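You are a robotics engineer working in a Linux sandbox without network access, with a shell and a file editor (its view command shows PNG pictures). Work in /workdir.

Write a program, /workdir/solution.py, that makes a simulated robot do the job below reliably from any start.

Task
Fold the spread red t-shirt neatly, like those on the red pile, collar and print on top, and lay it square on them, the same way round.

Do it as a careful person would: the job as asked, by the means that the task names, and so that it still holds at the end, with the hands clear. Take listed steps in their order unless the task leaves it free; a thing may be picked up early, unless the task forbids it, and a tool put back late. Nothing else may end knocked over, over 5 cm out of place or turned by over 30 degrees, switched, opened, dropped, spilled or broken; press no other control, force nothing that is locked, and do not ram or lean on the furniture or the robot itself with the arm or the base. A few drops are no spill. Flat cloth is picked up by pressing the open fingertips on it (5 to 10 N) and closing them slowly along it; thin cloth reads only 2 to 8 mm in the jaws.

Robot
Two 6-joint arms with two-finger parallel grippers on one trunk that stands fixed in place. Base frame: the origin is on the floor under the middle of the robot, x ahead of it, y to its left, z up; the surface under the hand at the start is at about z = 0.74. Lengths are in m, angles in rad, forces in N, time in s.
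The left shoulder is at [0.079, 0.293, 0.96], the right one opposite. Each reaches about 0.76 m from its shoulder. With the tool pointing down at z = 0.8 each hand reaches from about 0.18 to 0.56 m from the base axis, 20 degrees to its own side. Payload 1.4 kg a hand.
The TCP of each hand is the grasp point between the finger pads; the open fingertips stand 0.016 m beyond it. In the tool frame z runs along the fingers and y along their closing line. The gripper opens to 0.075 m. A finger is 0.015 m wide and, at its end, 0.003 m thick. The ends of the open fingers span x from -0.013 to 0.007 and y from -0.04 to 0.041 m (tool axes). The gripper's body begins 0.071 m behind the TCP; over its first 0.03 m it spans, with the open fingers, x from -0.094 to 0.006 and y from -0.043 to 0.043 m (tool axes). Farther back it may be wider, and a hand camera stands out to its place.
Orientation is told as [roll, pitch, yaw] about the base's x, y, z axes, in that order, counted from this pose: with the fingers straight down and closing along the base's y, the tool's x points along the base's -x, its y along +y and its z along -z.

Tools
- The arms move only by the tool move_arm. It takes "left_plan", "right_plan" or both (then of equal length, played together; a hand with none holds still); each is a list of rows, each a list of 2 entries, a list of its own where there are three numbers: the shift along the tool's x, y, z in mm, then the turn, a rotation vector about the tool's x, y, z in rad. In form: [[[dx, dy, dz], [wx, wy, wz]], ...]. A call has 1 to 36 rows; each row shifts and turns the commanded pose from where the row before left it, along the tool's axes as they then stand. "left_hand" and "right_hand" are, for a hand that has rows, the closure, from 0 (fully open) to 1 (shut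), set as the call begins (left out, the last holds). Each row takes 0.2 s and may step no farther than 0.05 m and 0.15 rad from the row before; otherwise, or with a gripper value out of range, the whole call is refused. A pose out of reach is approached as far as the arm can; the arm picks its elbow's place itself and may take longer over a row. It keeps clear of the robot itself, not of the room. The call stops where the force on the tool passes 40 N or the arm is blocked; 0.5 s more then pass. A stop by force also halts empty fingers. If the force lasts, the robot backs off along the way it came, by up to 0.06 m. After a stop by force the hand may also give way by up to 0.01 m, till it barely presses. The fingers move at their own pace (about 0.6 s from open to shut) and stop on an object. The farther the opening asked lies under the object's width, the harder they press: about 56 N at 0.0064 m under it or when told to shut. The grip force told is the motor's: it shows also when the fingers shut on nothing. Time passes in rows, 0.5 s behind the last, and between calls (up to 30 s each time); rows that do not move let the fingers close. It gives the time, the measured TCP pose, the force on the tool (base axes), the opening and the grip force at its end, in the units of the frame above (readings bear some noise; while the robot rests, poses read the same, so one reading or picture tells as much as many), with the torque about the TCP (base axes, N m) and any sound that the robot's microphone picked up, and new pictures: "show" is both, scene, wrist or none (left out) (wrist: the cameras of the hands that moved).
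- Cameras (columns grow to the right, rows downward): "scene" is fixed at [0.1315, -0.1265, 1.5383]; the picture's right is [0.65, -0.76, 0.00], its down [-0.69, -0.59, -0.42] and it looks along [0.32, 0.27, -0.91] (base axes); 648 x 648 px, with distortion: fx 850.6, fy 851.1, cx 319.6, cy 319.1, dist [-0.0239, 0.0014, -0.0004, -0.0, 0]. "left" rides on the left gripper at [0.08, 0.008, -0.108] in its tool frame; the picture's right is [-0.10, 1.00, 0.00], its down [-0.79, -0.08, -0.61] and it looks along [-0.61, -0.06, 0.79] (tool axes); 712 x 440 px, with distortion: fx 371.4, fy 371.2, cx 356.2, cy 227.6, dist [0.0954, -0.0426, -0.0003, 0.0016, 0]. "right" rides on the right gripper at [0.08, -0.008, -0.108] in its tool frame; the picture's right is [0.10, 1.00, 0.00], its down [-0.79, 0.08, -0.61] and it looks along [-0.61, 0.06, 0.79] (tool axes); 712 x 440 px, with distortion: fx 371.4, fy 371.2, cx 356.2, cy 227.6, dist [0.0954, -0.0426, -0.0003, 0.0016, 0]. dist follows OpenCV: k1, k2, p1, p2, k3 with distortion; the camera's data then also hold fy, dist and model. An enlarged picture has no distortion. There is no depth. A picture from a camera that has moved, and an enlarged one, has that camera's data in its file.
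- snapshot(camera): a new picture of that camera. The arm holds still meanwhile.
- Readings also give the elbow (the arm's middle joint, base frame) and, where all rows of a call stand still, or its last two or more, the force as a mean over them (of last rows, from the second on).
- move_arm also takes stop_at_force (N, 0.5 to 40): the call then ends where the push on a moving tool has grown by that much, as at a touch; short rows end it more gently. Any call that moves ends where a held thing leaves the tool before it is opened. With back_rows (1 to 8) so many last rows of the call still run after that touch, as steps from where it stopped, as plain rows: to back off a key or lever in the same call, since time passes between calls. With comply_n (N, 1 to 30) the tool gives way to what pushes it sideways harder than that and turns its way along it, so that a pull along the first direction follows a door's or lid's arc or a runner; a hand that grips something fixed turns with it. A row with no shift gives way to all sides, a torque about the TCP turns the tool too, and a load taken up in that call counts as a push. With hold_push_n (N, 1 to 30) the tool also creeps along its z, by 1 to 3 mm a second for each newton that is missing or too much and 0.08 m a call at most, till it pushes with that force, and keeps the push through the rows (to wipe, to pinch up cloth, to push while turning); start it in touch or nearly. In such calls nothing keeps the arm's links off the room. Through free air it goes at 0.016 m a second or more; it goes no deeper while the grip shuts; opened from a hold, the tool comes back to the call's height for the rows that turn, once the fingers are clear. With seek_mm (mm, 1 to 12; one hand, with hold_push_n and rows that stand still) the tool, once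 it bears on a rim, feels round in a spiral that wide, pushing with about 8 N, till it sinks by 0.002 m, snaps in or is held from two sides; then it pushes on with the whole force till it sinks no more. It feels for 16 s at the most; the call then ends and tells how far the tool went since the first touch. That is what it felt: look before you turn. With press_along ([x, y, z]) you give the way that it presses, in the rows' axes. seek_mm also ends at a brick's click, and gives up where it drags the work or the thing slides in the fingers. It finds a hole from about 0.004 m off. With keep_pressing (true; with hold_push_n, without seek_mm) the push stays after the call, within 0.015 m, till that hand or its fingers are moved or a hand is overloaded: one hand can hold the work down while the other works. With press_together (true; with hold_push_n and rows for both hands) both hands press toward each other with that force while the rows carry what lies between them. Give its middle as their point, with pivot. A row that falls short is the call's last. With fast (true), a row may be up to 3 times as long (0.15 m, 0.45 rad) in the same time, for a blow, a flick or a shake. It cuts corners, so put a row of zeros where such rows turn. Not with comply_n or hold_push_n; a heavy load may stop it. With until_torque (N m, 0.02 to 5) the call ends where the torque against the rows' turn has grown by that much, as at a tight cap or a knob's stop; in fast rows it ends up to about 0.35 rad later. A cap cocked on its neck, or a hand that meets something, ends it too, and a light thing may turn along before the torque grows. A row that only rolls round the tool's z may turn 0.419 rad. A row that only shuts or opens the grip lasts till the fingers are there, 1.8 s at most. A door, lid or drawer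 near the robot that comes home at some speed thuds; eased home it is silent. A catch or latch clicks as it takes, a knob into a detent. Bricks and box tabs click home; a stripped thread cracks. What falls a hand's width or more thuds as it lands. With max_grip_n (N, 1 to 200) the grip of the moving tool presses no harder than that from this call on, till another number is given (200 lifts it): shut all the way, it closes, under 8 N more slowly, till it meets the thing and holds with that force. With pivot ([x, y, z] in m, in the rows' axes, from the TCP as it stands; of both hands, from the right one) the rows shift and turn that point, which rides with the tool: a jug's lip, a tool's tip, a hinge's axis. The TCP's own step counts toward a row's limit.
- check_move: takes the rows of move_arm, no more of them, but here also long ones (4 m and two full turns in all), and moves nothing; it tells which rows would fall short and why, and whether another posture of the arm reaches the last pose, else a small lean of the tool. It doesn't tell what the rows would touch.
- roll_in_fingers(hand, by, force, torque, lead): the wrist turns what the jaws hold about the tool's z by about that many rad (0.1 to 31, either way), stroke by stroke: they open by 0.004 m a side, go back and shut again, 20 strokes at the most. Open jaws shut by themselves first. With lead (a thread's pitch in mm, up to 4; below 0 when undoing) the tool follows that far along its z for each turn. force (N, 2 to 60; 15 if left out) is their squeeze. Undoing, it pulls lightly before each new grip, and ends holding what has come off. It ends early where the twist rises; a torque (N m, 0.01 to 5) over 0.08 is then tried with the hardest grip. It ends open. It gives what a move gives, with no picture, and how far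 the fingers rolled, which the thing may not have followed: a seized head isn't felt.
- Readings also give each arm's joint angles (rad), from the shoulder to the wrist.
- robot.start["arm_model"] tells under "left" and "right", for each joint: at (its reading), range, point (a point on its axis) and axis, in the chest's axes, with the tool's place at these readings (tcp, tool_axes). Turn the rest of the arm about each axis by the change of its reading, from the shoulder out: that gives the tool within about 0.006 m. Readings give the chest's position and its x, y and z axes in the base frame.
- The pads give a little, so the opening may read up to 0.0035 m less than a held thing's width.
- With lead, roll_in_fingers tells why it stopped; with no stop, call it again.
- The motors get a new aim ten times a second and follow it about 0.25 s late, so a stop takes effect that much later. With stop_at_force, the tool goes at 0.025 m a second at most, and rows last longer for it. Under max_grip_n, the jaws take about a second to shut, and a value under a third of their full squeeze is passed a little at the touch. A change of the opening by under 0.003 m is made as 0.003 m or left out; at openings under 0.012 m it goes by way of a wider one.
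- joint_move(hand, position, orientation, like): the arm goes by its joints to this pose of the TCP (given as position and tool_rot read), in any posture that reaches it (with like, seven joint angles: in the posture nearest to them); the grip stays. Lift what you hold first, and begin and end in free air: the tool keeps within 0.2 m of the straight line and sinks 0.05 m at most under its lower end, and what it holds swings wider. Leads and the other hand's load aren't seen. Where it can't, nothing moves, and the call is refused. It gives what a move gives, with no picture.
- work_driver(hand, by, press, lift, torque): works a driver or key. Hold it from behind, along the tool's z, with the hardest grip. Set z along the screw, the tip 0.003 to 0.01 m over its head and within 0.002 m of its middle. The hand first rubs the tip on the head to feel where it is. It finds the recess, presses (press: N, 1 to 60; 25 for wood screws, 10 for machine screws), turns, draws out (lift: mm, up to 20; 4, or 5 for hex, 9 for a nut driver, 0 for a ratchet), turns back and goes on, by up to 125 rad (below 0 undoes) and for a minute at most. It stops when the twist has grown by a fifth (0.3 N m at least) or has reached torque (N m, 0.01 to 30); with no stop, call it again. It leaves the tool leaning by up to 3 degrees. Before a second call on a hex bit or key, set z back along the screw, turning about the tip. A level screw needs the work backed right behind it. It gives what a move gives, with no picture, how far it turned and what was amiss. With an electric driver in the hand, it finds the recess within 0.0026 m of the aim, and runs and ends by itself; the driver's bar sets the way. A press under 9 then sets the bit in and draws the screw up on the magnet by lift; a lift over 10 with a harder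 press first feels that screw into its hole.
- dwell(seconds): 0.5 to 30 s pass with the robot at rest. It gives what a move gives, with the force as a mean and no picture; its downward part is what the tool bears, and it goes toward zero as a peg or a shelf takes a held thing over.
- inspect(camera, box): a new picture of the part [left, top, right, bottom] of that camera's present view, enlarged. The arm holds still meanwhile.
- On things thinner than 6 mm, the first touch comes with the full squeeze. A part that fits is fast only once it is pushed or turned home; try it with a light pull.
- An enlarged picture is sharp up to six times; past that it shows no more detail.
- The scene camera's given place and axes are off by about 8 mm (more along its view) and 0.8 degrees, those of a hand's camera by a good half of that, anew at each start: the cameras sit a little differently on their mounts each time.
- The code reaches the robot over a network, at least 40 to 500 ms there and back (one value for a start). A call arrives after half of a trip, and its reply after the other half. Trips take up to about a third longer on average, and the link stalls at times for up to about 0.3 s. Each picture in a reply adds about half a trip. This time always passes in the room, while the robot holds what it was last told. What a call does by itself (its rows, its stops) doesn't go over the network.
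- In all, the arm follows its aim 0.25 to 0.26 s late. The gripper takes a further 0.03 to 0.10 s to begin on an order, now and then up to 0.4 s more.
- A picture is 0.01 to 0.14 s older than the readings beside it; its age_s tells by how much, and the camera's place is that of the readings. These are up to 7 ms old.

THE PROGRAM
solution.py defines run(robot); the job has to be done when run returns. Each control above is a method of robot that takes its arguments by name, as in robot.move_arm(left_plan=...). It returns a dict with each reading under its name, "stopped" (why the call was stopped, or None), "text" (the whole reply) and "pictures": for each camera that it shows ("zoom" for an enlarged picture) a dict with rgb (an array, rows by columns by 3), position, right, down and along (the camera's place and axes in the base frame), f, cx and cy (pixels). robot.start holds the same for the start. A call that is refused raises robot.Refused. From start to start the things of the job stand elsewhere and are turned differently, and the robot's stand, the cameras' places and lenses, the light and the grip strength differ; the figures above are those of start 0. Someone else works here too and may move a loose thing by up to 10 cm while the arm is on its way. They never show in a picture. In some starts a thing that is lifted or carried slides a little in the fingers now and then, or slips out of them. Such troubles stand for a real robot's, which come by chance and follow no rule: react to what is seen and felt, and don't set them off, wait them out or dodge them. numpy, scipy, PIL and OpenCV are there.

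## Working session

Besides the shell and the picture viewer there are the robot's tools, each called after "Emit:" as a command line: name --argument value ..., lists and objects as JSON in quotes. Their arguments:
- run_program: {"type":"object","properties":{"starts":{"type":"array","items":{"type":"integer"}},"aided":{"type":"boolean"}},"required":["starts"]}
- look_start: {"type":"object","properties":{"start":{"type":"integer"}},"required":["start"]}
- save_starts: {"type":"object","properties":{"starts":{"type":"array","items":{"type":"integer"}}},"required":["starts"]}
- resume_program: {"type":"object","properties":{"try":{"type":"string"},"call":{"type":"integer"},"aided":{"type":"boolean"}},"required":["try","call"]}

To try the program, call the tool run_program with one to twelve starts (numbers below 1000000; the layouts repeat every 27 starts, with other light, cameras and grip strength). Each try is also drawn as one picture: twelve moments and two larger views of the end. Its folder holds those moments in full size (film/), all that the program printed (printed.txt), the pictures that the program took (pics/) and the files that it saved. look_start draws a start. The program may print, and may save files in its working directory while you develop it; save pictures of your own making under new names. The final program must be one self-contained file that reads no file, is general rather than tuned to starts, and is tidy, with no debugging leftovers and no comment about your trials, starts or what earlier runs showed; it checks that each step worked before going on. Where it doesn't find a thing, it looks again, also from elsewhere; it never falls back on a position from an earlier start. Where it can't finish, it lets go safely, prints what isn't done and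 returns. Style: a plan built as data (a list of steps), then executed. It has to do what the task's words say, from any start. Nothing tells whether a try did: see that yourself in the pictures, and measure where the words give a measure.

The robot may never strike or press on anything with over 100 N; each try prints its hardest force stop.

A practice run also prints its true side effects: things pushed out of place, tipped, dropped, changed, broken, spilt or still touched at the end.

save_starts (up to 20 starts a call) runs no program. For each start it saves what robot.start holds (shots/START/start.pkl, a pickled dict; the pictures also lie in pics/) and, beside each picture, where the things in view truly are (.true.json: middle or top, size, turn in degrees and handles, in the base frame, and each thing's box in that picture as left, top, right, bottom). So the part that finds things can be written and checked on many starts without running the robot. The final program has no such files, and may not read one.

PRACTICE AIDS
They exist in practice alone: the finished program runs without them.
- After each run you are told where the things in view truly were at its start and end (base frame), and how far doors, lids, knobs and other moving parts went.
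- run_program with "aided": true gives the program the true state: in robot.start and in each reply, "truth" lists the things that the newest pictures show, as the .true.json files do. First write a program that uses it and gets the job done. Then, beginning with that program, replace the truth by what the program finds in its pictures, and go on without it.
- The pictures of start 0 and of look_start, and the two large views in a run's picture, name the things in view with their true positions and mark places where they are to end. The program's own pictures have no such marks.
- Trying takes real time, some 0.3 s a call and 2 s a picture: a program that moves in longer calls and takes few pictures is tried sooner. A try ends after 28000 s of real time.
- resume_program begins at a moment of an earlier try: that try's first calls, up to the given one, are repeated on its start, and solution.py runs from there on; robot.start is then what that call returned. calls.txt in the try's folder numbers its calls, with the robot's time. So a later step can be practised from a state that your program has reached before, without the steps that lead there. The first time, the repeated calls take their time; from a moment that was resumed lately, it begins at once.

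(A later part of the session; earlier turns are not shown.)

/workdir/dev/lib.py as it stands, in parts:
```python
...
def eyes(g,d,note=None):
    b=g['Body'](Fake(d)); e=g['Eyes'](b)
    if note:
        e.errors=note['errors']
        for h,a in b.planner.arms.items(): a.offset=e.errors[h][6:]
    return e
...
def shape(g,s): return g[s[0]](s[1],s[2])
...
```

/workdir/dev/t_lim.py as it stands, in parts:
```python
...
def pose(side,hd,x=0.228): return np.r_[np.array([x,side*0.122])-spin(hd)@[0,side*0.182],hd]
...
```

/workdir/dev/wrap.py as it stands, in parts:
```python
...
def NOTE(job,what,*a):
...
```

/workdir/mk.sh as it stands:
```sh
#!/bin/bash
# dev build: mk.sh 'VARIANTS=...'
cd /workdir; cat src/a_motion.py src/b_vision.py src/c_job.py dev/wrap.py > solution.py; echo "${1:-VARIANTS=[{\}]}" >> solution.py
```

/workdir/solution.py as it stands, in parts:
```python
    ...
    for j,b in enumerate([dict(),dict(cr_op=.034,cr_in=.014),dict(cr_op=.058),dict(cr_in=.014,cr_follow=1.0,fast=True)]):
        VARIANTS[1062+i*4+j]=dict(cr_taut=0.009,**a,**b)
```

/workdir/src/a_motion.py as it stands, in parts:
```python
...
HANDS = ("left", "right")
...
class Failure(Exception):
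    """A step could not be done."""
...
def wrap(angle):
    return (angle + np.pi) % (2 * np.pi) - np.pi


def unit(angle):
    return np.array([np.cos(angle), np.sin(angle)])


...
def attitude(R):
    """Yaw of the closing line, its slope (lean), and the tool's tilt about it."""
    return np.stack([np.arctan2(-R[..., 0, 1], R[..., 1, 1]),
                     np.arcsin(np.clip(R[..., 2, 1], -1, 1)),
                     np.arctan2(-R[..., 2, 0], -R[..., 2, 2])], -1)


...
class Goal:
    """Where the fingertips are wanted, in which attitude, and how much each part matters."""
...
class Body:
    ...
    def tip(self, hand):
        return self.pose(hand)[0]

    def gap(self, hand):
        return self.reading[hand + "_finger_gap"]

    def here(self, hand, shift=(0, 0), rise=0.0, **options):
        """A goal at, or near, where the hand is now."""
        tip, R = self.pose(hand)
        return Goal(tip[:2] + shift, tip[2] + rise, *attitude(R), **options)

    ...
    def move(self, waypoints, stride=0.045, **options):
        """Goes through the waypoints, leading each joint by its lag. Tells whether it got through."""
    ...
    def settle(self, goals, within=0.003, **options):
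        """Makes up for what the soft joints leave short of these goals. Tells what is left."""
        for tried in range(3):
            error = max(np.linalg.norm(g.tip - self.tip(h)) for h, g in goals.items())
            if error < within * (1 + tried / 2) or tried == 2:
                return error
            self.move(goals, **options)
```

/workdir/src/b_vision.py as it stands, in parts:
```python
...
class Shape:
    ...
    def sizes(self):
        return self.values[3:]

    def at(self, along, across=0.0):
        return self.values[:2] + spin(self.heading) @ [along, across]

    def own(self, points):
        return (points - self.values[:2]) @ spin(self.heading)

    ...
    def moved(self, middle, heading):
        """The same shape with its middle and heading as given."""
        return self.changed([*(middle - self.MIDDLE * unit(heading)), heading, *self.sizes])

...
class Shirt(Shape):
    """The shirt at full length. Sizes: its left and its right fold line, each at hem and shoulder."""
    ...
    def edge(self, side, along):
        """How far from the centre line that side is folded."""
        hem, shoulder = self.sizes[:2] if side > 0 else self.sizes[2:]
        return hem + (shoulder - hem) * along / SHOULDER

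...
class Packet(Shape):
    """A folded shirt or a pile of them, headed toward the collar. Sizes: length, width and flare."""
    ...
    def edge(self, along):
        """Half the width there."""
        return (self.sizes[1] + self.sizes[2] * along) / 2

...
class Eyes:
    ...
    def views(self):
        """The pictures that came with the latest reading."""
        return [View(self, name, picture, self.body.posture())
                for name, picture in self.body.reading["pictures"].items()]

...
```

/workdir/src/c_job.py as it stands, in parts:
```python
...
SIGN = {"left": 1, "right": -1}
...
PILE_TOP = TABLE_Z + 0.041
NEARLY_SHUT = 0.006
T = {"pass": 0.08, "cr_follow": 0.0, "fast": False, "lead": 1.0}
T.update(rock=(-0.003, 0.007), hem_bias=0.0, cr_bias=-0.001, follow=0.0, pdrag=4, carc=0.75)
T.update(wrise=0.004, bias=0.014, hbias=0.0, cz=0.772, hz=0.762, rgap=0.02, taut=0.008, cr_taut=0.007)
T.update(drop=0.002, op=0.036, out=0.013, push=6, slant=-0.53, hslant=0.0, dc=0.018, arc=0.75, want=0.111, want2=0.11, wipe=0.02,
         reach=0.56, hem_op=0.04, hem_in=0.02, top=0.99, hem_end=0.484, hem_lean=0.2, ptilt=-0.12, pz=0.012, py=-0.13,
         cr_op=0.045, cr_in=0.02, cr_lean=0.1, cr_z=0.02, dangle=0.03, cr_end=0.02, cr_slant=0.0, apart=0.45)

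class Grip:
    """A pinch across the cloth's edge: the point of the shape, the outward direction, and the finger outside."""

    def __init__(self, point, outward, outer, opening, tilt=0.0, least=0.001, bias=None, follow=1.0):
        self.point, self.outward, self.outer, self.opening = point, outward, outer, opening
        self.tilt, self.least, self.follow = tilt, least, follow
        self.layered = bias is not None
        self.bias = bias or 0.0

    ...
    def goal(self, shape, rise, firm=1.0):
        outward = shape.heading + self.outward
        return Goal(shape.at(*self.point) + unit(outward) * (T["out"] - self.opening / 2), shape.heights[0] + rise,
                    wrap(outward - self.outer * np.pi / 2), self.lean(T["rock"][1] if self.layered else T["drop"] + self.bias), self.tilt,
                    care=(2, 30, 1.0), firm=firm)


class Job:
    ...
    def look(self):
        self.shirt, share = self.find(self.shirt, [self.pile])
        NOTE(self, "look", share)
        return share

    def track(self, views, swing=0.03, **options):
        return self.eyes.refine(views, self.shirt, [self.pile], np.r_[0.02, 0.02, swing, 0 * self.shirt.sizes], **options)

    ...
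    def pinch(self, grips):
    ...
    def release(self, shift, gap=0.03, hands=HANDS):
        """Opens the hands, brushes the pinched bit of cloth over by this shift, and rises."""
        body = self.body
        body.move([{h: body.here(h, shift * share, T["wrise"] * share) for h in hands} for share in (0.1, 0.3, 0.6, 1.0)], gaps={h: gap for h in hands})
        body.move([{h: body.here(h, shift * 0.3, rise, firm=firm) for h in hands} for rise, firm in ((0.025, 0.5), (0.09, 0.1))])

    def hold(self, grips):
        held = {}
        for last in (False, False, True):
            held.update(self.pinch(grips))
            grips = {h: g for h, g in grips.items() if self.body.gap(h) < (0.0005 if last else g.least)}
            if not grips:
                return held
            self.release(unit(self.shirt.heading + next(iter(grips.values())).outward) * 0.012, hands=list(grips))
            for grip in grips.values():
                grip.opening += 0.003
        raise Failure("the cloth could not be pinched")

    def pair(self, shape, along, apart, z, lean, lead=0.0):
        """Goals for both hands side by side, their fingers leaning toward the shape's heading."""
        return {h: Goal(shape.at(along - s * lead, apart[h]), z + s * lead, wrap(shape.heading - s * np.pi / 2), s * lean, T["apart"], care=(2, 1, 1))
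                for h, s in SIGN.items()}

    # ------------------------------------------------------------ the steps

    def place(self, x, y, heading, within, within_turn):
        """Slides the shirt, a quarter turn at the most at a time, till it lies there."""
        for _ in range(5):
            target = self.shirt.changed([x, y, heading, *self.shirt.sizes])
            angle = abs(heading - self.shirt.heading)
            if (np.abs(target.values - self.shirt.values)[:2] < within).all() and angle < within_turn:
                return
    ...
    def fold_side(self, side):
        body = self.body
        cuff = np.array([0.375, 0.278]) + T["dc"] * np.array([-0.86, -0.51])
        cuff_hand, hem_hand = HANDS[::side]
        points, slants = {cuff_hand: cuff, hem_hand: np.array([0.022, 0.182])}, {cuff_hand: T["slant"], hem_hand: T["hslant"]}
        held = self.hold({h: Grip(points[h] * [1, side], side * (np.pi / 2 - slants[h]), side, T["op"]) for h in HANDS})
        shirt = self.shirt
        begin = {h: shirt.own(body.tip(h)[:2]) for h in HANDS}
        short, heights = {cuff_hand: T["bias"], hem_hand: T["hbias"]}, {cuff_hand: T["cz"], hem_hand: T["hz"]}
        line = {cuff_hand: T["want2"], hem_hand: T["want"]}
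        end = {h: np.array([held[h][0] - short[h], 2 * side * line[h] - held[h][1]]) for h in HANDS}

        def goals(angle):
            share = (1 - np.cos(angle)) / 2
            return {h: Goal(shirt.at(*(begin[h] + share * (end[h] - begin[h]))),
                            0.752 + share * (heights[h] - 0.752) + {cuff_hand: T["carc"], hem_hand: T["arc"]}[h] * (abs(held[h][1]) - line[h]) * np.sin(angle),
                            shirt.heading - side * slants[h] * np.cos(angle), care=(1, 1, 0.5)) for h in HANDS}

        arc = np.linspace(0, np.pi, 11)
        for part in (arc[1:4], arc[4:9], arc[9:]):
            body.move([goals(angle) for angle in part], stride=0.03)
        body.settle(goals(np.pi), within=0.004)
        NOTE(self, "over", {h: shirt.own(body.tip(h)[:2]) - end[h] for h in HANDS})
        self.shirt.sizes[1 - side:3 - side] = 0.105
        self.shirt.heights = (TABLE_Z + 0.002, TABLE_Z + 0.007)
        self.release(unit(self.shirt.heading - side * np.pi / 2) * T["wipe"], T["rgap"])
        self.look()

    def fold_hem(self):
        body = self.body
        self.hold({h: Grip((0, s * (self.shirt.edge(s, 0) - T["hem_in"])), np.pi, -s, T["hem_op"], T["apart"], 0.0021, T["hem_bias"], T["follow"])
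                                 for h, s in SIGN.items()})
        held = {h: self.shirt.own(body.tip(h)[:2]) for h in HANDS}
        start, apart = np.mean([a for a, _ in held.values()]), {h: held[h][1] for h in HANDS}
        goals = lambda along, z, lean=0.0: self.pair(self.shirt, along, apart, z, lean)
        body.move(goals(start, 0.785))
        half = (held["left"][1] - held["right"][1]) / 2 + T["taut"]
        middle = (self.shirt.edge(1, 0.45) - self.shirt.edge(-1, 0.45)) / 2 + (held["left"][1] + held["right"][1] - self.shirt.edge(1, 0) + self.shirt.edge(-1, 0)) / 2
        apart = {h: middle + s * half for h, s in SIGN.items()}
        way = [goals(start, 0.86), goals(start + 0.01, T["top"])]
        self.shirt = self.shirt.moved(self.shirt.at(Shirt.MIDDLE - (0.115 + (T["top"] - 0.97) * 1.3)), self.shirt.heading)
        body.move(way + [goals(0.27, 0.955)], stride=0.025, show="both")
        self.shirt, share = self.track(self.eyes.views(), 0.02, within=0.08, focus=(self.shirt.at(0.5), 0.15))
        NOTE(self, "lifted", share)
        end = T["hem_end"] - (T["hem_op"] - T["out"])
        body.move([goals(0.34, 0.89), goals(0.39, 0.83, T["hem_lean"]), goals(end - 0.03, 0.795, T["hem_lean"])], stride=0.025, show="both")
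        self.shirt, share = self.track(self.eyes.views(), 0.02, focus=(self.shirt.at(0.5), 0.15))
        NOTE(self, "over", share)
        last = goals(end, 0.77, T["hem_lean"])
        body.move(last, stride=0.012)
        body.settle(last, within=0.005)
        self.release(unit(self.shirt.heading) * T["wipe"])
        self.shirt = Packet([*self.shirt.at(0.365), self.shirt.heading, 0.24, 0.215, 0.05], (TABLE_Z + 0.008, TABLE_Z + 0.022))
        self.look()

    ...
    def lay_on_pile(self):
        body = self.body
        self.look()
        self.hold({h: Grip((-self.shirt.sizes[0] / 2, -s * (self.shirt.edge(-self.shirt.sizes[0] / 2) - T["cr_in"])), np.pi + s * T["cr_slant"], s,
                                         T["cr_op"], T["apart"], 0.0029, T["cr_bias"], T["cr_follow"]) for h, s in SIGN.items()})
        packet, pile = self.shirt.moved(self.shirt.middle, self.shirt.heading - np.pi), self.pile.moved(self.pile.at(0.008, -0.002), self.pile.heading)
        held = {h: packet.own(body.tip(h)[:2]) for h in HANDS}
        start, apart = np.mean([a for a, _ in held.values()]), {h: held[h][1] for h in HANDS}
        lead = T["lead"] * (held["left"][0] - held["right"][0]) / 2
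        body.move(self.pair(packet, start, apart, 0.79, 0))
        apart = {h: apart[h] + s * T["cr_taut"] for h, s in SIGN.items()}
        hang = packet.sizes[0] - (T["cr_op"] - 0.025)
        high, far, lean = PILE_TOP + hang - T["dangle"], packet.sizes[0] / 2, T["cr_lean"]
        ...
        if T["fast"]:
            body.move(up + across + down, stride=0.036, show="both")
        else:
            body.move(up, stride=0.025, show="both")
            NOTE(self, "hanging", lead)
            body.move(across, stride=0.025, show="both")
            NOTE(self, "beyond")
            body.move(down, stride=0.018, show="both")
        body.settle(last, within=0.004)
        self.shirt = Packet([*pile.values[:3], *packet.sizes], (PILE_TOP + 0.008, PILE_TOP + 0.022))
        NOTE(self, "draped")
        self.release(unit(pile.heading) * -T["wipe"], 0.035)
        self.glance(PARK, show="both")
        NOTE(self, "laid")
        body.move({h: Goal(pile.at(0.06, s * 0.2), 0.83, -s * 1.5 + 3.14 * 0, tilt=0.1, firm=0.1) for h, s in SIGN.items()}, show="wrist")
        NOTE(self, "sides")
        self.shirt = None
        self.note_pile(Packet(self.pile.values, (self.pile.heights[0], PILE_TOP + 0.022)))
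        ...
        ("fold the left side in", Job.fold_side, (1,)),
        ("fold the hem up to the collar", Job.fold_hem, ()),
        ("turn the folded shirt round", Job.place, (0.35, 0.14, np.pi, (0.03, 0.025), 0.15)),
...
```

View /workdir/dev/m.png

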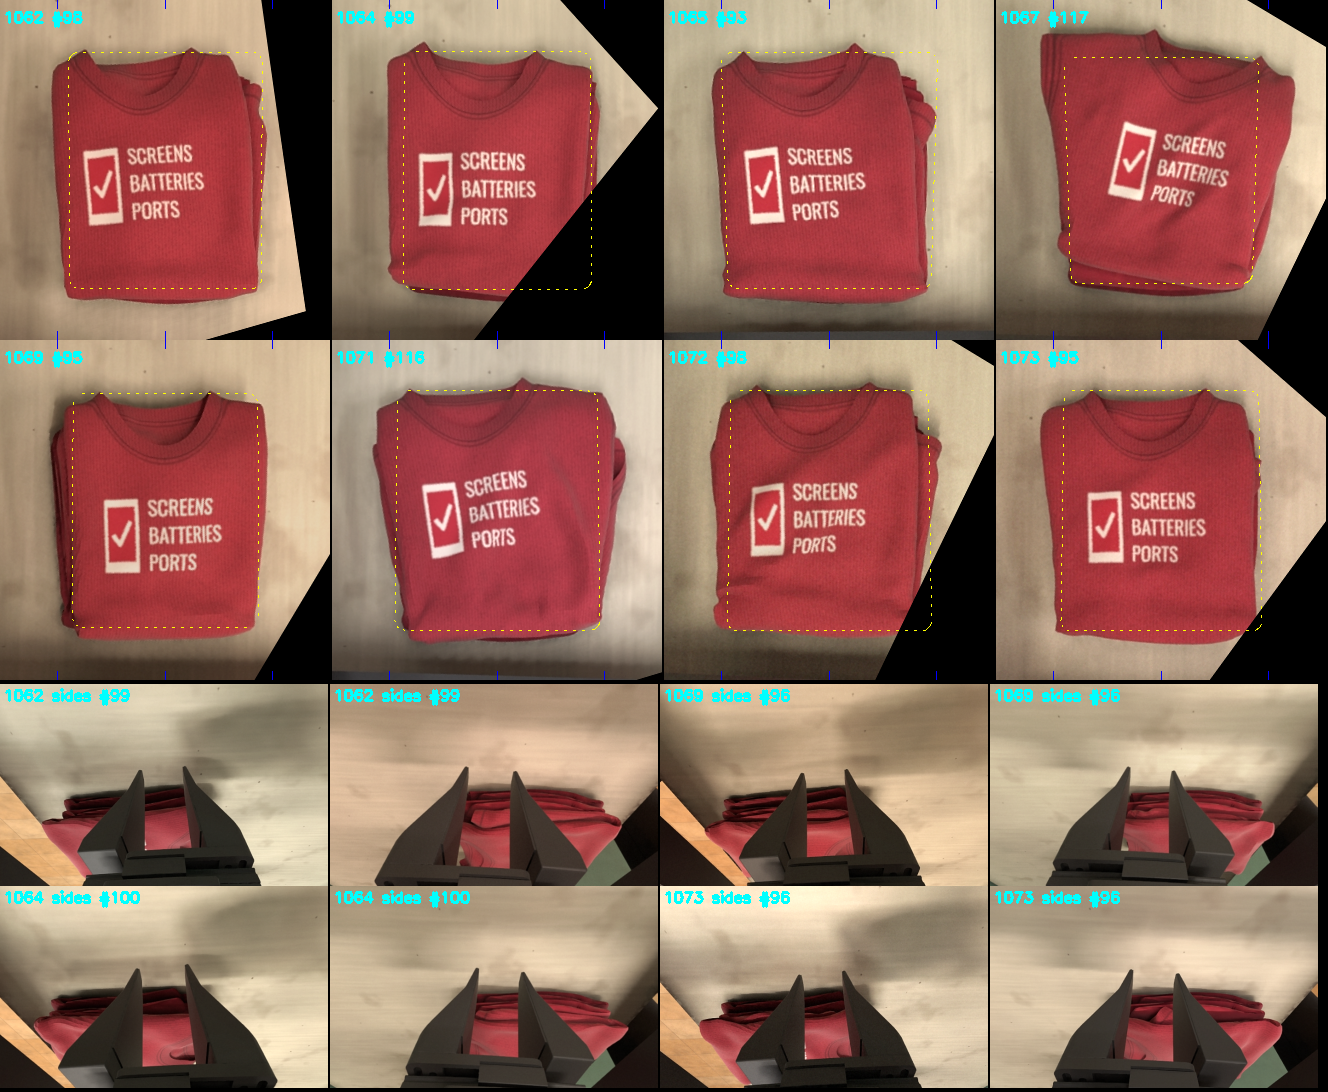

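```bash
cd /workdir && python3 - <<'E'
s=open('src/c_job.py').read()
def rep(a,b,n=1):
    global s
    assert s.count(a)==n,(a,s.count(a)); s=s.replace(a,b)
rep('T = {"pass": 0.08, "cr_follow": 0.0, "fast": False, "lead": 1.0}','T = {"pass": 0.08, "cr_follow": 1.0, "fast": True, "lead": 1.0, "hlead": 1.0, "splay": 0.0, "cr_splay": 0.0, "cr_out": 0.016, "back": 0.03}')
rep('carc=0.75)','carc=0.98)'); rep('want=0.111, want2=0.11','want=0.103, want2=0.125'); rep('cr_op=0.045, cr_in=0.02','cr_op=0.05, cr_in=0.017'); rep('cr_taut=0.007','cr_taut=0.009')
rep('bias=None, follow=1.0):','bias=None, follow=1.0, out=0.013):')
rep('self.tilt, self.least, self.follow = tilt, least, follow','self.tilt, self.least, self.follow, self.out = tilt, least, follow, out')
rep('(T["out"] - self.opening / 2)','(self.out - self.opening / 2)')
rep('0.0029, T["cr_bias"], T["cr_follow"])','0.0034, T["cr_bias"], T["cr_follow"], T["cr_out"])')
a=s.index('    def hold(self, grips):'); b=s.index('    # ------------------------------------------------------------ the steps')
s=s[:a]+'''    def hold(self, grips_for):
        """Pinches till both hands have cloth. Tells which points of the shape they hold."""
        held, grips = {}, grips_for(self.shirt)
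        for last in (False, False, True):
            held.update(self.pinch(grips))
            missed = {h: g for h, g in grips.items() if self.body.gap(h) < (0.0005 if last else g.least)}
            if not missed:
                return held
            grip = next(iter(grips.values()))
            self.release(unit(self.shirt.heading + grip.outward) * 0.012, hands=HANDS if grip.layered else list(missed))
            if grip.layered:
                self.look()
                for hand, fresh in grips_for(self.shirt).items():
                    grips[hand].point = fresh.point
            else:
                grips = missed
            for grip in missed.values():
                grip.opening, grip.out = grip.opening + 0.004, grip.out + 0.002
        raise Failure("the cloth could not be pinched")

    def pair(self, held, taut, splay):
        """Makes goals for both hands side by side, that carry the cloth square and keep it taut."""
        tilts = {h: attitude(self.body.pose(h)[1])[2] + splay for h in HANDS}
        lead = (held["left"][0] - held["right"][0]) / 2

        def goals(shape, along, z, lean, hanging=0.0, lying=0.0, taut=taut):
            return {h: Goal(shape.at(along + s * lead * lying, held[h][1] + s * taut), z + s * lead * hanging,
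                            wrap(shape.heading - s * np.pi / 2), s * lean, tilts[h], care=(2, 1, 2)) for h, s in SIGN.items()}

        NOTE(self, "pair", lead, tilts)
        return goals

'''+s[b:]
rep('held = self.hold({h: Grip(points','held = self.hold(lambda shirt: {h: Grip(points')
a=s.index('    def fold_hem(self):'); b=s.index('        self.release(unit(self.shirt.heading) * T["wipe"])')
s=s[:a]+'''    def fold_hem(self):
        body = self.body
        self.hold(lambda shirt: {h: Grip((0, s * (shirt.edge(s, 0) - T["hem_in"])), np.pi, -s, T["hem_op"], T["apart"], 0.0021, T["hem_bias"], T["follow"])
                                 for h, s in SIGN.items()})
        shirt = self.shirt
        held = {h: shirt.own(body.tip(h)[:2]) for h in HANDS}
        start = (held["left"][0] + held["right"][0]) / 2
        body.move({h: body.here(h, rise=0.04) for h in HANDS})
        off = (shirt.edge(1, 0.45) - shirt.edge(-1, 0.45) - shirt.edge(1, 0) + shirt.edge(-1, 0)) / 2
        goals, k = self.pair({h: held[h] + [0, off] for h in HANDS}, T["taut"], T["splay"]), -T["hlead"]
        way = [goals(shirt, start - T["back"] / 2, 0.86, 0, k), goals(shirt, start + 0.01 - T["back"], T["top"], 0, k)]
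        self.shirt = shirt.moved(shirt.at(Shirt.MIDDLE - 0.141 - 0.9 * T["back"]), shirt.heading)
        body.move(way + [goals(self.shirt, 0.27, 0.955, 0, k)], stride=0.025, show="both")
        self.shirt, share = self.track(self.eyes.views(), 0.02, within=0.08, focus=(self.shirt.at(0.5), 0.15))
        NOTE(self, "lifted", share)
        end, lean = T["hem_end"] - (T["hem_op"] - T["out"]), T["hem_lean"]
        body.move([goals(self.shirt, 0.34, 0.89, 0, k, k / 2), goals(self.shirt, 0.39, 0.83, lean, k / 2, k),
                   goals(self.shirt, end - 0.03, 0.795, lean, 0, k)], stride=0.025, show="both")
        self.shirt, share = self.track(self.eyes.views(), 0.02, focus=(self.shirt.at(0.5), 0.15))
        NOTE(self, "over", share)
        last = goals(self.shirt, end, 0.77, lean, 0, k)
        body.move(last, stride=0.012)
        body.settle(last, within=0.005)
'''+s[b:]
a=s.index('        self.hold({h: Grip((-self.shirt.sizes[0] / 2'); b=s.index('        body.settle(last, within=0.004)\n        self.shirt = Packet([*pile')
s=s[:a]+'''        self.hold(lambda packet: {h: Grip((-packet.sizes[0] / 2, -s * (packet.edge(-packet.sizes[0] / 2) - T["cr_in"])), np.pi, s,
                                          T["cr_op"], T["apart"], 0.0034, T["cr_bias"], T["cr_follow"], T["cr_out"]) for h, s in SIGN.items()})
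        packet, pile = self.shirt.moved(self.shirt.middle, self.shirt.heading - np.pi), self.pile.moved(self.pile.at(0.008, -0.002), self.pile.heading)
        held = {h: packet.own(body.tip(h)[:2]) for h in HANDS}
        start = (held["left"][0] + held["right"][0]) / 2
        body.move({h: body.here(h, rise=0.045) for h in HANDS})
        goals, k = self.pair(held, T["cr_taut"], T["cr_splay"]), T["lead"]
        bite = T["cr_op"] - T["cr_out"]
        high, far, lean = PILE_TOP + packet.sizes[0] - bite + 0.012 - T["dangle"], packet.sizes[0] / 2, T["cr_lean"]
        end = bite * 0.6 - far
        up = [goals(packet, start, 0.88, lean / 2), goals(packet, start + 0.02, high + 0.045, lean, k)]
        across = [goals(pile, far + 0.03, z, lean, k, -k) for z in (high + 0.045, high)]
        down = [goals(pile, along, z, lean, k, -k) for along, z in ((far - 0.05, high - 0.02), (0.0, PILE_TOP + 0.12), (end + 0.04, PILE_TOP + 0.05))]
        last = goals(pile, end, PILE_TOP + T["cr_z"], lean, 0, -k)
        body.move(up + across + down, stride=0.036, show="both")
        NOTE(self, "nearly")
        body.move(last, stride=0.018, show="both")
'''+s[b:]
rep('''        ("fold the hem up to the collar"''','''        ("slide the shirt into place for its hem", Job.place, (0.275, 0.0, 0.0, (0.015, 0.02), 0.08)),
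        ("fold the hem up to the collar"''')
open('src/c_job.py','w').write(s)
E
cat > /tmp/v.txt <<'E'
VARIANTS={}
for i,a in enumerate([dict(),dict(bias=0.004,want2=0.122),dict(want=0.106,want2=0.128,carc=1.03,bias=0.01)]):
    for j,b in enumerate([dict(),dict(splay=0.12,cr_splay=0.12),dict(follow=1.0,cr_op=0.056),dict(hem_in=0.015,taut=0.011,cr_taut=0.012)]):
        VARIANTS[1074+i*4+j]=dict(**a,**b)
E
./mk.sh "$(cat /tmp/v.txt)"; OMP_NUM_THREADS=1 python3 dev/mock2.py 0 > /tmp/mock.txt 2>&1;  grep -E "Not|Error|start|cpu|File|MOCK" /tmp/mock.txt| uniq; sed -n '/=== slide the shirt into place for its hem/,/=== turn/p;/=== lay/,/=== push/p' /tmp/mock.txt | sed 's/press_along=\[[^]]*\]//; s/F\[[^]]*\]//g' | cut -c1-200; cat dev/mock2.py
```

```text
== start 0
cpu 6.8 sim 303
=== slide the shirt into place for its hem
      !! strain left [0.55  0.015 0.762] elbow 0.94 att [-0.81  0.11  0.39] want [-0.8  0.   0. ]
#38 [87.4] n=14 left_hand=0.92 right_hand=0.92 l [0.55  0.015 0.756] a[-0.81  0.1   0.38]  g0.006 0.1 | r [ 0.261 -0.139  0.757] a[ 0.8  -0.01 -0.02]  g0.006 0.0
#39 [90.0] n=10 hold_push_n=3  l [0.55  0.015 0.756] a[-0.81  0.1   0.38]  g0.006 0.1 | r [ 0.261 -0.139  0.757] a[ 0.8  -0.01 -0.02]  g0.006 0.0
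  * spots {'left': array([0.315, 0.075]), 'right': array([ 0.03 , -0.075])} {'left': array([0.315, 0.075]), 'right': array([ 0.026, -0.079])} shirt [ 0.235 -0.06   0.     0.105  0.105  0.105  0.105]
      !! strain left [0.59  0.075 0.756] elbow 0.93 att [-0.81  0.16  0.4 ] want [-0.8  0.   0. ]
#40 [91.4] n=4 hold_push_n=2 l [0.59  0.074 0.756] a[-0.81  0.16  0.4 ]  g0.006 0.1 | r [ 0.302 -0.079  0.757] a[ 0.8 -0.   0. ]  g0.006 0.0
#41 [92.4] n=2  l [0.591 0.073 0.844] a[-0.82  0.19  0.47]  g0.006 0.1 | r [ 0.305 -0.076  0.845] a[ 0.8  -0.01  0.03]  g0.006 0.0
#42 [95.2] n=11 show=both l [0.327 0.44  0.95 ] a[-1.1   0.   -0.01]  g0.006 0.1 | r [ 0.331 -0.441  0.948] a[ 1.1   0.01 -0.  ]  g0.006 0.0
  * look 1.0 shirt [0.275 0.    0.    0.105 0.105 0.105 0.105]
=== fold the hem up to the collar
#43 [98.2] n=12 show=wrist left_hand=0.47 right_hand=0.47 l [0.281 0.086 0.762] a[-1.57  0.16  0.45]  g0.04 0.1 | r [ 0.278 -0.088  0.761] a[ 1.57 -0.16  0.44]  g0.04 0.0
  * hover {'left': (1.0, array([0., 0.])), 'right': (1.0, array([0., 0.]))} shirt [0.275 0.    0.    0.105 0.105 0.105 0.105]
#44 [99.0] n=1  l [0.282 0.086 0.754] a[-1.57  0.18  0.44]  g0.04 0.1 | r [ 0.281 -0.087  0.754] a[ 1.57 -0.17  0.44]  g0.04 0.0
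#45 [101.6] n=10 hold_push_n=6  l [0.282 0.086 0.754] a[-1.57  0.18  0.44]  g0.04 0.1 | r [ 0.281 -0.087  0.754] a[ 1.57 -0.17  0.44]  g0.04 0.0
#46 [103.2] n=5 hold_push_n=6  l [0.282 0.086 0.754] a[-1.57 -0.07  0.45]  g0.04 0.1 | r [ 0.281 -0.087  0.754] a[1.57 0.07 0.45]  g0.04 0.0
#47 [104.6] n=4 hold_push_n=6  l [0.282 0.086 0.754] a[-1.57  0.05  0.44]  g0.04 0.1 | r [ 0.281 -0.087  0.754] a[ 1.57 -0.05  0.44]  g0.04 0.0
  * level {'left': array([1.913, 2.442, 2.443]), 'right': array([1.883, 2.425, 2.427])} shirt [0.275 0.    0.    0.105 0.105 0.105 0.105]
#48 [106.0] n=4 show=both hold_push_n=6  left_hand=1.0 right_hand=1.0 l [0.282 0.086 0.754] a[-1.57  0.05  0.44]  g0.003 0.1 | r [ 0.281 -0.087  0.754] a[ 1.57 -0.05  0.44]  g0.003 0.0
  * pinched 1.0 {'left': array([0.007, 0.086]), 'right': array([ 0.006, -0.087])} {'left': array([0.027, 0.086]), 'right': array([ 0.026, -0.087])} shirt [0.275 0.    0.    0.105 0.105 0.105 0.105]
#49 [106.8] n=1  l [0.288 0.081 0.802] a[-1.57  0.07  0.46]  g0.003 0.1 | r [ 0.286 -0.082  0.801] a[ 1.57 -0.07  0.46]  g0.003 0.0
  * pair 0.0008 {'left': np.float64(0.45975129264645076), 'right': np.float64(0.4617254217844984)} shirt [0.275 0.    0.    0.105 0.105 0.105 0.105]
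#50 [110.2] n=14 show=both l [0.378 0.094 0.951] a[-1.57 -0.01  0.46]  g0.003 0.1 | r [ 0.378 -0.095  0.953] a[1.57 0.   0.46]  g0.003 0.0
  * lifted 1.0 shirt [0.107 0.    0.    0.105 0.105 0.105 0.105]
#51 [112.8] n=10 show=both l [0.533 0.095 0.793] a[-1.57  0.2   0.46]  g0.003 0.1 | r [ 0.535 -0.096  0.793] a[ 1.57 -0.2   0.46]  g0.003 0.0
  * over 1.0 shirt [0.107 0.    0.    0.105 0.105 0.105 0.105]
#52 [114.2] n=4  l [0.563 0.095 0.769] a[-1.57  0.2   0.46]  g0.003 0.1 | r [ 0.565 -0.095  0.769] a[ 1.57 -0.2   0.46]  g0.003 0.0
#53 [115.6] n=4 left_hand=0.6 right_hand=0.6 l [0.583 0.095 0.773] a[-1.57  0.2   0.46]  g0.03 0.1 | r [ 0.585 -0.096  0.773] a[ 1.57 -0.2   0.46]  g0.03 0.0
#54 [116.8] n=3  l [0.59  0.095 0.873] a[-1.55  0.28  0.48]  g0.03 0.1 | r [ 0.592 -0.096  0.873] a[ 1.55 -0.28  0.49]  g0.03 0.0
#55 [119.4] n=10 show=both l [0.329 0.441 0.952] a[-1.1   0.01 -0.01]  g0.03 0.1 | r [ 0.328 -0.441  0.952] a[ 1.1  -0.01 -0.01]  g0.03 0.0
  * look 1.0 shirt [0.472 0.    0.    0.24  0.215 0.05 ]
=== turn the folded shirt round
=== lay the shirt on the pile
#85 [191.4] n=7 show=both l [0.33  0.438 0.952] a[-1.1   0.01  0.01]  g0.006 0.1 | r [ 0.333 -0.442  0.948] a[ 1.1 -0.   0. ]  g0.006 0.0
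  * look 1.0 shirt [0.35  0.14  3.142 0.24  0.215 0.05 ]
#86 [195.2] n=16 show=wrist left_hand=0.33 right_hand=0.33 l [0.457 0.227 0.766] a[-1.58 -0.15  0.45]  g0.05 0.1 | r [0.457 0.051 0.764] a[1.56 0.15 0.53]  g0.05 0.0
  * hover {'left': (1.0, array([0., 0.])), 'right': (1.0, array([-0., -0.]))} shirt [0.35  0.14  3.142 0.24  0.215 0.05 ]
#87 [196.0] n=1  l [0.459 0.228 0.76 ] a[-1.57 -0.15  0.45]  g0.05 0.1 | r [0.463 0.054 0.763] a[1.56 0.13 0.55]  g0.05 0.0
#88 [198.6] n=10 hold_push_n=6  l [0.459 0.228 0.76 ] a[-1.57 -0.15  0.45]  g0.05 0.1 | r [0.463 0.054 0.763] a[1.56 0.13 0.55]  g0.05 0.0
#89 [200.0] n=4 hold_push_n=6  l [0.459 0.228 0.76 ] a[-1.57 -0.15  0.45]  g0.05 0.1 | r [0.463 0.054 0.763] a[1.56 0.13 0.55]  g0.05 0.0
#90 [201.4] n=4 hold_push_n=6  l [0.459 0.228 0.76 ] a[-1.57 -0.15  0.45]  g0.05 0.1 | r [0.463 0.054 0.763] a[1.56 0.13 0.55]  g0.05 0.0
#91 [202.8] n=4 hold_push_n=6  l [0.459 0.228 0.76 ] a[-1.57 -0.15  0.45]  g0.05 0.1 | r [0.463 0.054 0.763] a[1.56 0.13 0.55]  g0.05 0.0
#92 [204.2] n=4 hold_push_n=6  l [0.459 0.228 0.76 ] a[-1.57 -0.15  0.45]  g0.05 0.1 | r [0.463 0.054 0.763] a[1.56 0.13 0.55]  g0.05 0.0
#93 [205.6] n=4 hold_push_n=6  l [0.459 0.228 0.76 ] a[-1.57 -0.15  0.45]  g0.05 0.1 | r [0.463 0.054 0.763] a[1.56 0.13 0.55]  g0.05 0.0
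#94 [207.2] n=5 hold_push_n=6  l [0.459 0.228 0.76 ] a[-1.57  0.06  0.45]  g0.05 0.1 | r [0.463 0.054 0.763] a[ 1.56 -0.06  0.54]  g0.05 0.0
#95 [208.6] n=4 hold_push_n=6  l [0.459 0.228 0.76 ] a[-1.57 -0.02  0.45]  g0.05 0.1 | r [0.463 0.054 0.763] a[1.56 0.02 0.55]  g0.05 0.0
  * level {'left': array([2.13 , 2.074, 3.077]), 'right': array([1.802, 1.891, 2.894])} shirt [0.35  0.14  3.142 0.24  0.215 0.05 ]
#96 [210.0] n=4 show=both hold_push_n=6  left_hand=1.0 right_hand=1.0 l [0.437 0.228 0.759] a[-1.57 -0.02  0.45]  g0.003 0.1 | r [0.441 0.054 0.763] a[1.56 0.02 0.55]  g0.003 0.0
  * pinched 1.0 {'left': array([-0.087, -0.088]), 'right': array([-0.091,  0.086])} {'left': array([-0.084, -0.088]), 'right': array([-0.088,  0.086])} shirt [0.35  0.14  3.142 0.24  0.215 0.05 ]
#97 [211.4] n=4 left_hand=0.6 right_hand=0.6 l [0.452 0.229 0.764] a[-1.57 -0.02  0.45]  g0.03 0.1 | r [0.453 0.053 0.767] a[1.55 0.02 0.55]  g0.03 0.0
#98 [212.6] n=3  l [0.458 0.229 0.862] a[-1.56  0.01  0.45]  g0.03 0.1 | r [0.459 0.054 0.867] a[1.55 0.   0.56]  g0.03 0.0
#99 [215.6] n=12 show=both l [0.33  0.442 0.953] a[-1.1   0.01 -0.01]  g0.03 0.1 | r [ 0.328 -0.441  0.95 ] a[ 1.1   0.01 -0.01]  g0.03 0.0
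  * look 1.0 shirt [0.35  0.14  3.142 0.24  0.215 0.05 ]
#100 [219.4] n=16 show=wrist left_hand=0.28 right_hand=0.28 l [0.456 0.224 0.764] a[-1.58 -0.15  0.46]  g0.054 0.1 | r [0.458 0.052 0.765] a[1.56 0.13 0.52]  g0.054 0.0
  * hover {'left': (1.0, array([0., 0.])), 'right': (1.0, array([-0., -0.]))} shirt [0.35  0.14  3.142 0.24  0.215 0.05 ]
#101 [220.2] n=1  l [0.459 0.229 0.758] a[-1.57 -0.14  0.44]  g0.054 0.1 | r [0.462 0.053 0.761] a[1.56 0.13 0.53]  g0.054 0.0
#102 [222.8] n=10 hold_push_n=6  l [0.459 0.229 0.758] a[-1.57 -0.14  0.44]  g0.054 0.1 | r [0.462 0.053 0.761] a[1.56 0.13 0.53]  g0.054 0.0
#103 [224.2] n=4 hold_push_n=6  l [0.459 0.229 0.758] a[-1.57 -0.14  0.44]  g0.054 0.1 | r [0.462 0.053 0.761] a[1.56 0.13 0.53]  g0.054 0.0
#104 [225.6] n=4 hold_push_n=6  l [0.459 0.229 0.758] a[-1.57 -0.14  0.44]  g0.054 0.1 | r [0.462 0.053 0.761] a[1.56 0.13 0.53]  g0.054 0.0
#105 [227.0] n=4 hold_push_n=6  l [0.459 0.229 0.758] a[-1.57 -0.14  0.44]  g0.054 0.1 | r [0.462 0.053 0.761] a[1.56 0.13 0.53]  g0.054 0.0
#106 [228.4] n=4 hold_push_n=6  l [0.459 0.229 0.758] a[-1.57 -0.14  0.44]  g0.054 0.1 | r [0.462 0.053 0.761] a[1.56 0.13 0.53]  g0.054 0.0
#107 [229.8] n=4 hold_push_n=6  l [0.459 0.229 0.758] a[-1.57 -0.14  0.44]  g0.054 0.1 | r [0.462 0.053 0.761] a[1.56 0.13 0.53]  g0.054 0.0
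#108 [231.4] n=5 hold_push_n=6  l [0.459 0.229 0.758] a[-1.57  0.06  0.44]  g0.054 0.1 | r [0.462 0.053 0.761] a[ 1.56 -0.06  0.53]  g0.054 0.0
#109 [232.8] n=4 hold_push_n=6  l [0.459 0.229 0.758] a[-1.57 -0.04  0.44]  g0.054 0.1 | r [0.462 0.053 0.761] a[1.56 0.04 0.53]  g0.054 0.0
  * level {'left': array([2.111, 2.662, 2.466]), 'right': array([1.981, 2.588, 2.393])} shirt [0.35  0.14  3.142 0.24  0.215 0.05 ]
#110 [234.2] n=4 show=both hold_push_n=6  left_hand=1.0 right_hand=1.0 l [0.435 0.229 0.758] a[-1.57 -0.04  0.44]  g0.003 0.1 | r [0.438 0.053 0.761] a[1.56 0.04 0.53]  g0.003 0.0
  * pinched 1.0 {'left': array([-0.085, -0.089]), 'right': array([-0.088,  0.087])} {'left': array([-0.082, -0.089]), 'right': array([-0.085,  0.087])} shirt [0.35  0.14  3.142 0.24  0.215 0.05 ]
#111 [235.6] n=4 left_hand=0.6 right_hand=0.6 l [0.45  0.231 0.763] a[-1.57 -0.04  0.44]  g0.03 0.1 | r [0.451 0.053 0.765] a[1.56 0.04 0.54]  g0.03 0.0
#112 [236.8] n=3  l [0.456 0.231 0.861] a[-1.56 -0.01  0.44]  g0.03 0.1 | r [0.457 0.055 0.865] a[1.55 0.02 0.56]  g0.03 0.0
#113 [239.8] n=12 show=both l [0.329 0.441 0.953] a[-1.1   0.01 -0.  ]  g0.03 0.1 | r [ 0.328 -0.441  0.949] a[ 1.1   0.01 -0.01]  g0.03 0.0
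  * look 1.0 shirt [0.35  0.14  3.142 0.24  0.215 0.05 ]
#114 [243.4] n=15 show=wrist left_hand=0.23 right_hand=0.23 l [0.455 0.223 0.764] a[-1.58 -0.14  0.46]  g0.058 0.1 | r [0.459 0.052 0.765] a[1.56 0.12 0.51]  g0.058 0.0
  * hover {'left': (1.0, array([0., 0.])), 'right': (1.0, array([-0., -0.]))} shirt [0.35  0.14  3.142 0.24  0.215 0.05 ]
#115 [244.2] n=1  l [0.46  0.229 0.758] a[-1.57 -0.13  0.44]  g0.058 0.1 | r [0.461 0.053 0.761] a[1.56 0.12 0.52]  g0.058 0.0
#116 [246.8] n=10 hold_push_n=6  l [0.46  0.229 0.758] a[-1.57 -0.13  0.44]  g0.058 0.1 | r [0.461 0.053 0.761] a[1.56 0.12 0.52]  g0.058 0.0
#117 [248.2] n=4 hold_push_n=6  l [0.46  0.229 0.758] a[-1.57 -0.13  0.44]  g0.058 0.1 | r [0.461 0.053 0.761] a[1.56 0.12 0.52]  g0.058 0.0
#118 [249.6] n=4 hold_push_n=6  l [0.46  0.229 0.758] a[-1.57 -0.13  0.44]  g0.058 0.1 | r [0.461 0.053 0.761] a[1.56 0.12 0.52]  g0.058 0.0
#119 [251.0] n=4 hold_push_n=6  l [0.46  0.229 0.758] a[-1.57 -0.13  0.44]  g0.058 0.1 | r [0.461 0.053 0.761] a[1.56 0.12 0.52]  g0.058 0.0
#120 [252.4] n=4 hold_push_n=6  l [0.46  0.229 0.758] a[-1.57 -0.13  0.44]  g0.058 0.1 | r [0.461 0.053 0.761] a[1.56 0.12 0.52]  g0.058 0.0
#121 [253.8] n=4 hold_push_n=6  l [0.46  0.229 0.758] a[-1.57 -0.13  0.44]  g0.058 0.1 | r [0.461 0.053 0.761] a[1.56 0.12 0.52]  g0.058 0.0
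#122 [255.4] n=5 hold_push_n=6  l [0.46  0.229 0.758] a[-1.57  0.05  0.45]  g0.058 0.1 | r [0.461 0.053 0.761] a[ 1.56 -0.05  0.52]  g0.058 0.0
#123 [256.8] n=4 hold_push_n=6  l [0.46  0.229 0.758] a[-1.57 -0.06  0.44]  g0.058 0.1 | r [0.461 0.053 0.761] a[1.56 0.06 0.52]  g0.058 0.0
  * level {'left': array([2.107, 3.259, 1.865]), 'right': array([2.002, 3.2  , 1.808])} shirt [0.35  0.14  3.142 0.24  0.215 0.05 ]
#124 [258.2] n=4 show=both hold_push_n=6  left_hand=1.0 right_hand=1.0 l [0.434 0.229 0.758] a[-1.57 -0.06  0.44]  g0.003 0.1 | r [0.435 0.053 0.761] a[1.56 0.06 0.52]  g0.003 0.0
  * pinched 1.0 {'left': array([-0.084, -0.089]), 'right': array([-0.085,  0.087])} {'left': array([-0.081, -0.089]), 'right': array([-0.082,  0.087])} shirt [0.35  0.14  3.142 0.24  0.215 0.05 ]
#125 [259.2] n=2  l [0.439 0.23  0.811] a[-1.57 -0.04  0.44]  g0.003 0.1 | r [0.439 0.056 0.815] a[1.56 0.04 0.54]  g0.003 0.0
  * pair -0.0009 {'left': np.float64(0.44458301253535387), 'right': np.float64(0.5384672793292626)} shirt [0.35  0.14  3.142 0.24  0.215 0.05 ]
#126 [264.8] n=25 show=both l [ 0.281 -0.035  0.832] a[-1.57  0.1   0.45]  g0.003 0.1 | r [ 0.278 -0.228  0.831] a[ 1.57 -0.1   0.54]  g0.003 0.0
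  * nearly shirt [0.35  0.14  3.142 0.24  0.215 0.05 ]
#127 [266.0] n=3 show=both l [ 0.241 -0.034  0.801] a[-1.57  0.1   0.44]  g0.003 0.1 | r [ 0.239 -0.228  0.801] a[ 1.57 -0.1   0.54]  g0.003 0.0
  * draped shirt [ 0.341 -0.132  0.     0.24   0.215  0.05 ]
#128 [267.4] n=4 left_hand=0.53 right_hand=0.53 l [ 0.22  -0.034  0.806] a[-1.6   0.05  0.45]  g0.035 0.1 | r [ 0.22  -0.229  0.804] a[ 1.61 -0.02  0.52]  g0.035 0.0
#129 [268.6] n=3  l [ 0.216 -0.036  0.9  ] a[-1.59  0.06  0.46]  g0.035 0.1 | r [ 0.216 -0.229  0.897] a[ 1.6  -0.03  0.52]  g0.035 0.0
#130 [271.4] n=11 show=both l [0.331 0.442 0.948] a[-1.1  -0.   -0.01]  g0.035 0.1 | r [ 0.329 -0.442  0.946] a[ 1.09  0.01 -0.01]  g0.035 0.0
  * laid shirt [ 0.341 -0.132  0.     0.24   0.215  0.05 ]
#131 [273.8] n=9 show=wrist l [0.4   0.065 0.827] a[-1.5 -0.   0.1]  g0.035 0.1 | r [ 0.398 -0.328  0.825] a[1.51 0.01 0.11]  g0.035 0.0
  * sides shirt [ 0.341 -0.132  0.     0.24   0.215  0.05 ]
#132 [276.2] n=9 show=both l [0.331 0.443 0.95 ] a[-1.1  0.  -0. ]  g0.035 0.1 | r [ 0.33  -0.442  0.957] a[ 1.09 -0.02 -0.  ]  g0.035 0.0
#133 [279.2] n=12 show=wrist left_hand=0.92 l [ 0.291 -0.065  0.968] a[-1.04  0.02  0.17]  g0.006 0.1 | r [ 0.329 -0.438  0.944] a[1.1  0.02 0.  ]  g0.035 0.0
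#134 [282.2] n=12 show=wrist right_hand=0.92 l [0.331 0.444 0.952] a[-1.1   0.   -0.01]  g0.006 0.1 | r [ 0.266 -0.171  0.969] a[ 0.57 -0.   -0.11]  g0.006 0.0
  * pile 1.0 shirt [ 0.333 -0.13   0.     0.226  0.2    0.09 ] pile [ 0.333 -0.13   0.     0.226  0.2    0.09 ]
    truth pile []
=== push the pile back
# kinematic dry run with a fake, ideal Eyes
import sys,pickle,json,numpy as np,time
sys.path.insert(0,'dev')
from mock import Mock
src=open('solution.py').read()
for no in map(int,sys.argv[1:]):
    g={'__name__':'sol'}; exec(src,g); g['startno']=lambda:no
    m=Mock(no); T=m.start.pop('truth')+json.load(open(f'shots/{no%27}/pics/000_scene.true.json'))['things']
    t=[t for t in T if 'small' in t['name']][0]; c=np.array(t['own_corners']); hm=(c[0]+c[1])/2; u=np.array(t['neck'])-hm
    p=([t['centre'][:2] for t in T if 'folded' in t['name']]+[[0.332,-0.511]])[0]
    E=g['Eyes']; m.start['pictures']={}
    def search(self,views,e,reach,swing,others=()):
        if isinstance(e,g['Shirt']) and reach>0.3: return e.changed([hm[0],hm[1],np.arctan2(u[1],u[0]),*e.sizes])
        if isinstance(e,g['Packet']) and reach>0.25: return e.changed([*p,0,*e.sizes])
        return e
    E.search=search; E.refine=lambda s,v,sh,*a,**k:(sh,1.0); E.calibrate=lambda s,v,sh,o:(sh,0.001); E.views=lambda s:[type('V',(),{'name':h}) for h in ('left','right')]
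    PL=g['Planner']; _route=PL.route
    def route(self,way,q,stride):
        out=_route(self,way,q,stride)
        for h,go in way[-1].items():
            tip,R=self.pose(out[-1],h); e=np.linalg.norm(tip-go.tip); a=g['wrap'](g['attitude'](R)-go.angles)
            if (go.firm>=0.5 and e>0.003) or abs(a[0])>0.2 or (go.care[1]>10 and abs(a[1])>0.02): print('      !! miss',h,go.tip,round(e,4),a.round(2))
        for h,go in way[-1].items():
            a=g['attitude'](self.pose(out[-1],h)[1]); el=self.joints(out[-1],h)[2]
            if go.firm>=0.5 and (el<0.85 or np.abs(a-go.angles)[1:].max()>0.3): print('      !! strain',h,go.tip,'elbow',round(el,2),'att',a.round(2),'want',go.angles.round(2))
        B=[self.arms[h].place(self.joints(np.array(out),h))[2] for h in g['HANDS']]; r=g['RADII']
        d=(np.linalg.norm(B[0][:,:,None]-B[1][:,None],axis=-1)-r[:,None]-r[None]).min()
        if d<0.036: print('      !! arms near',round(d,3))
        return out
    PL.route=route
    print('== start',no); t0=time.process_time(); g['run'](m); print('cpu',round(time.process_time()-t0,1),'sim',round(m.t))
```

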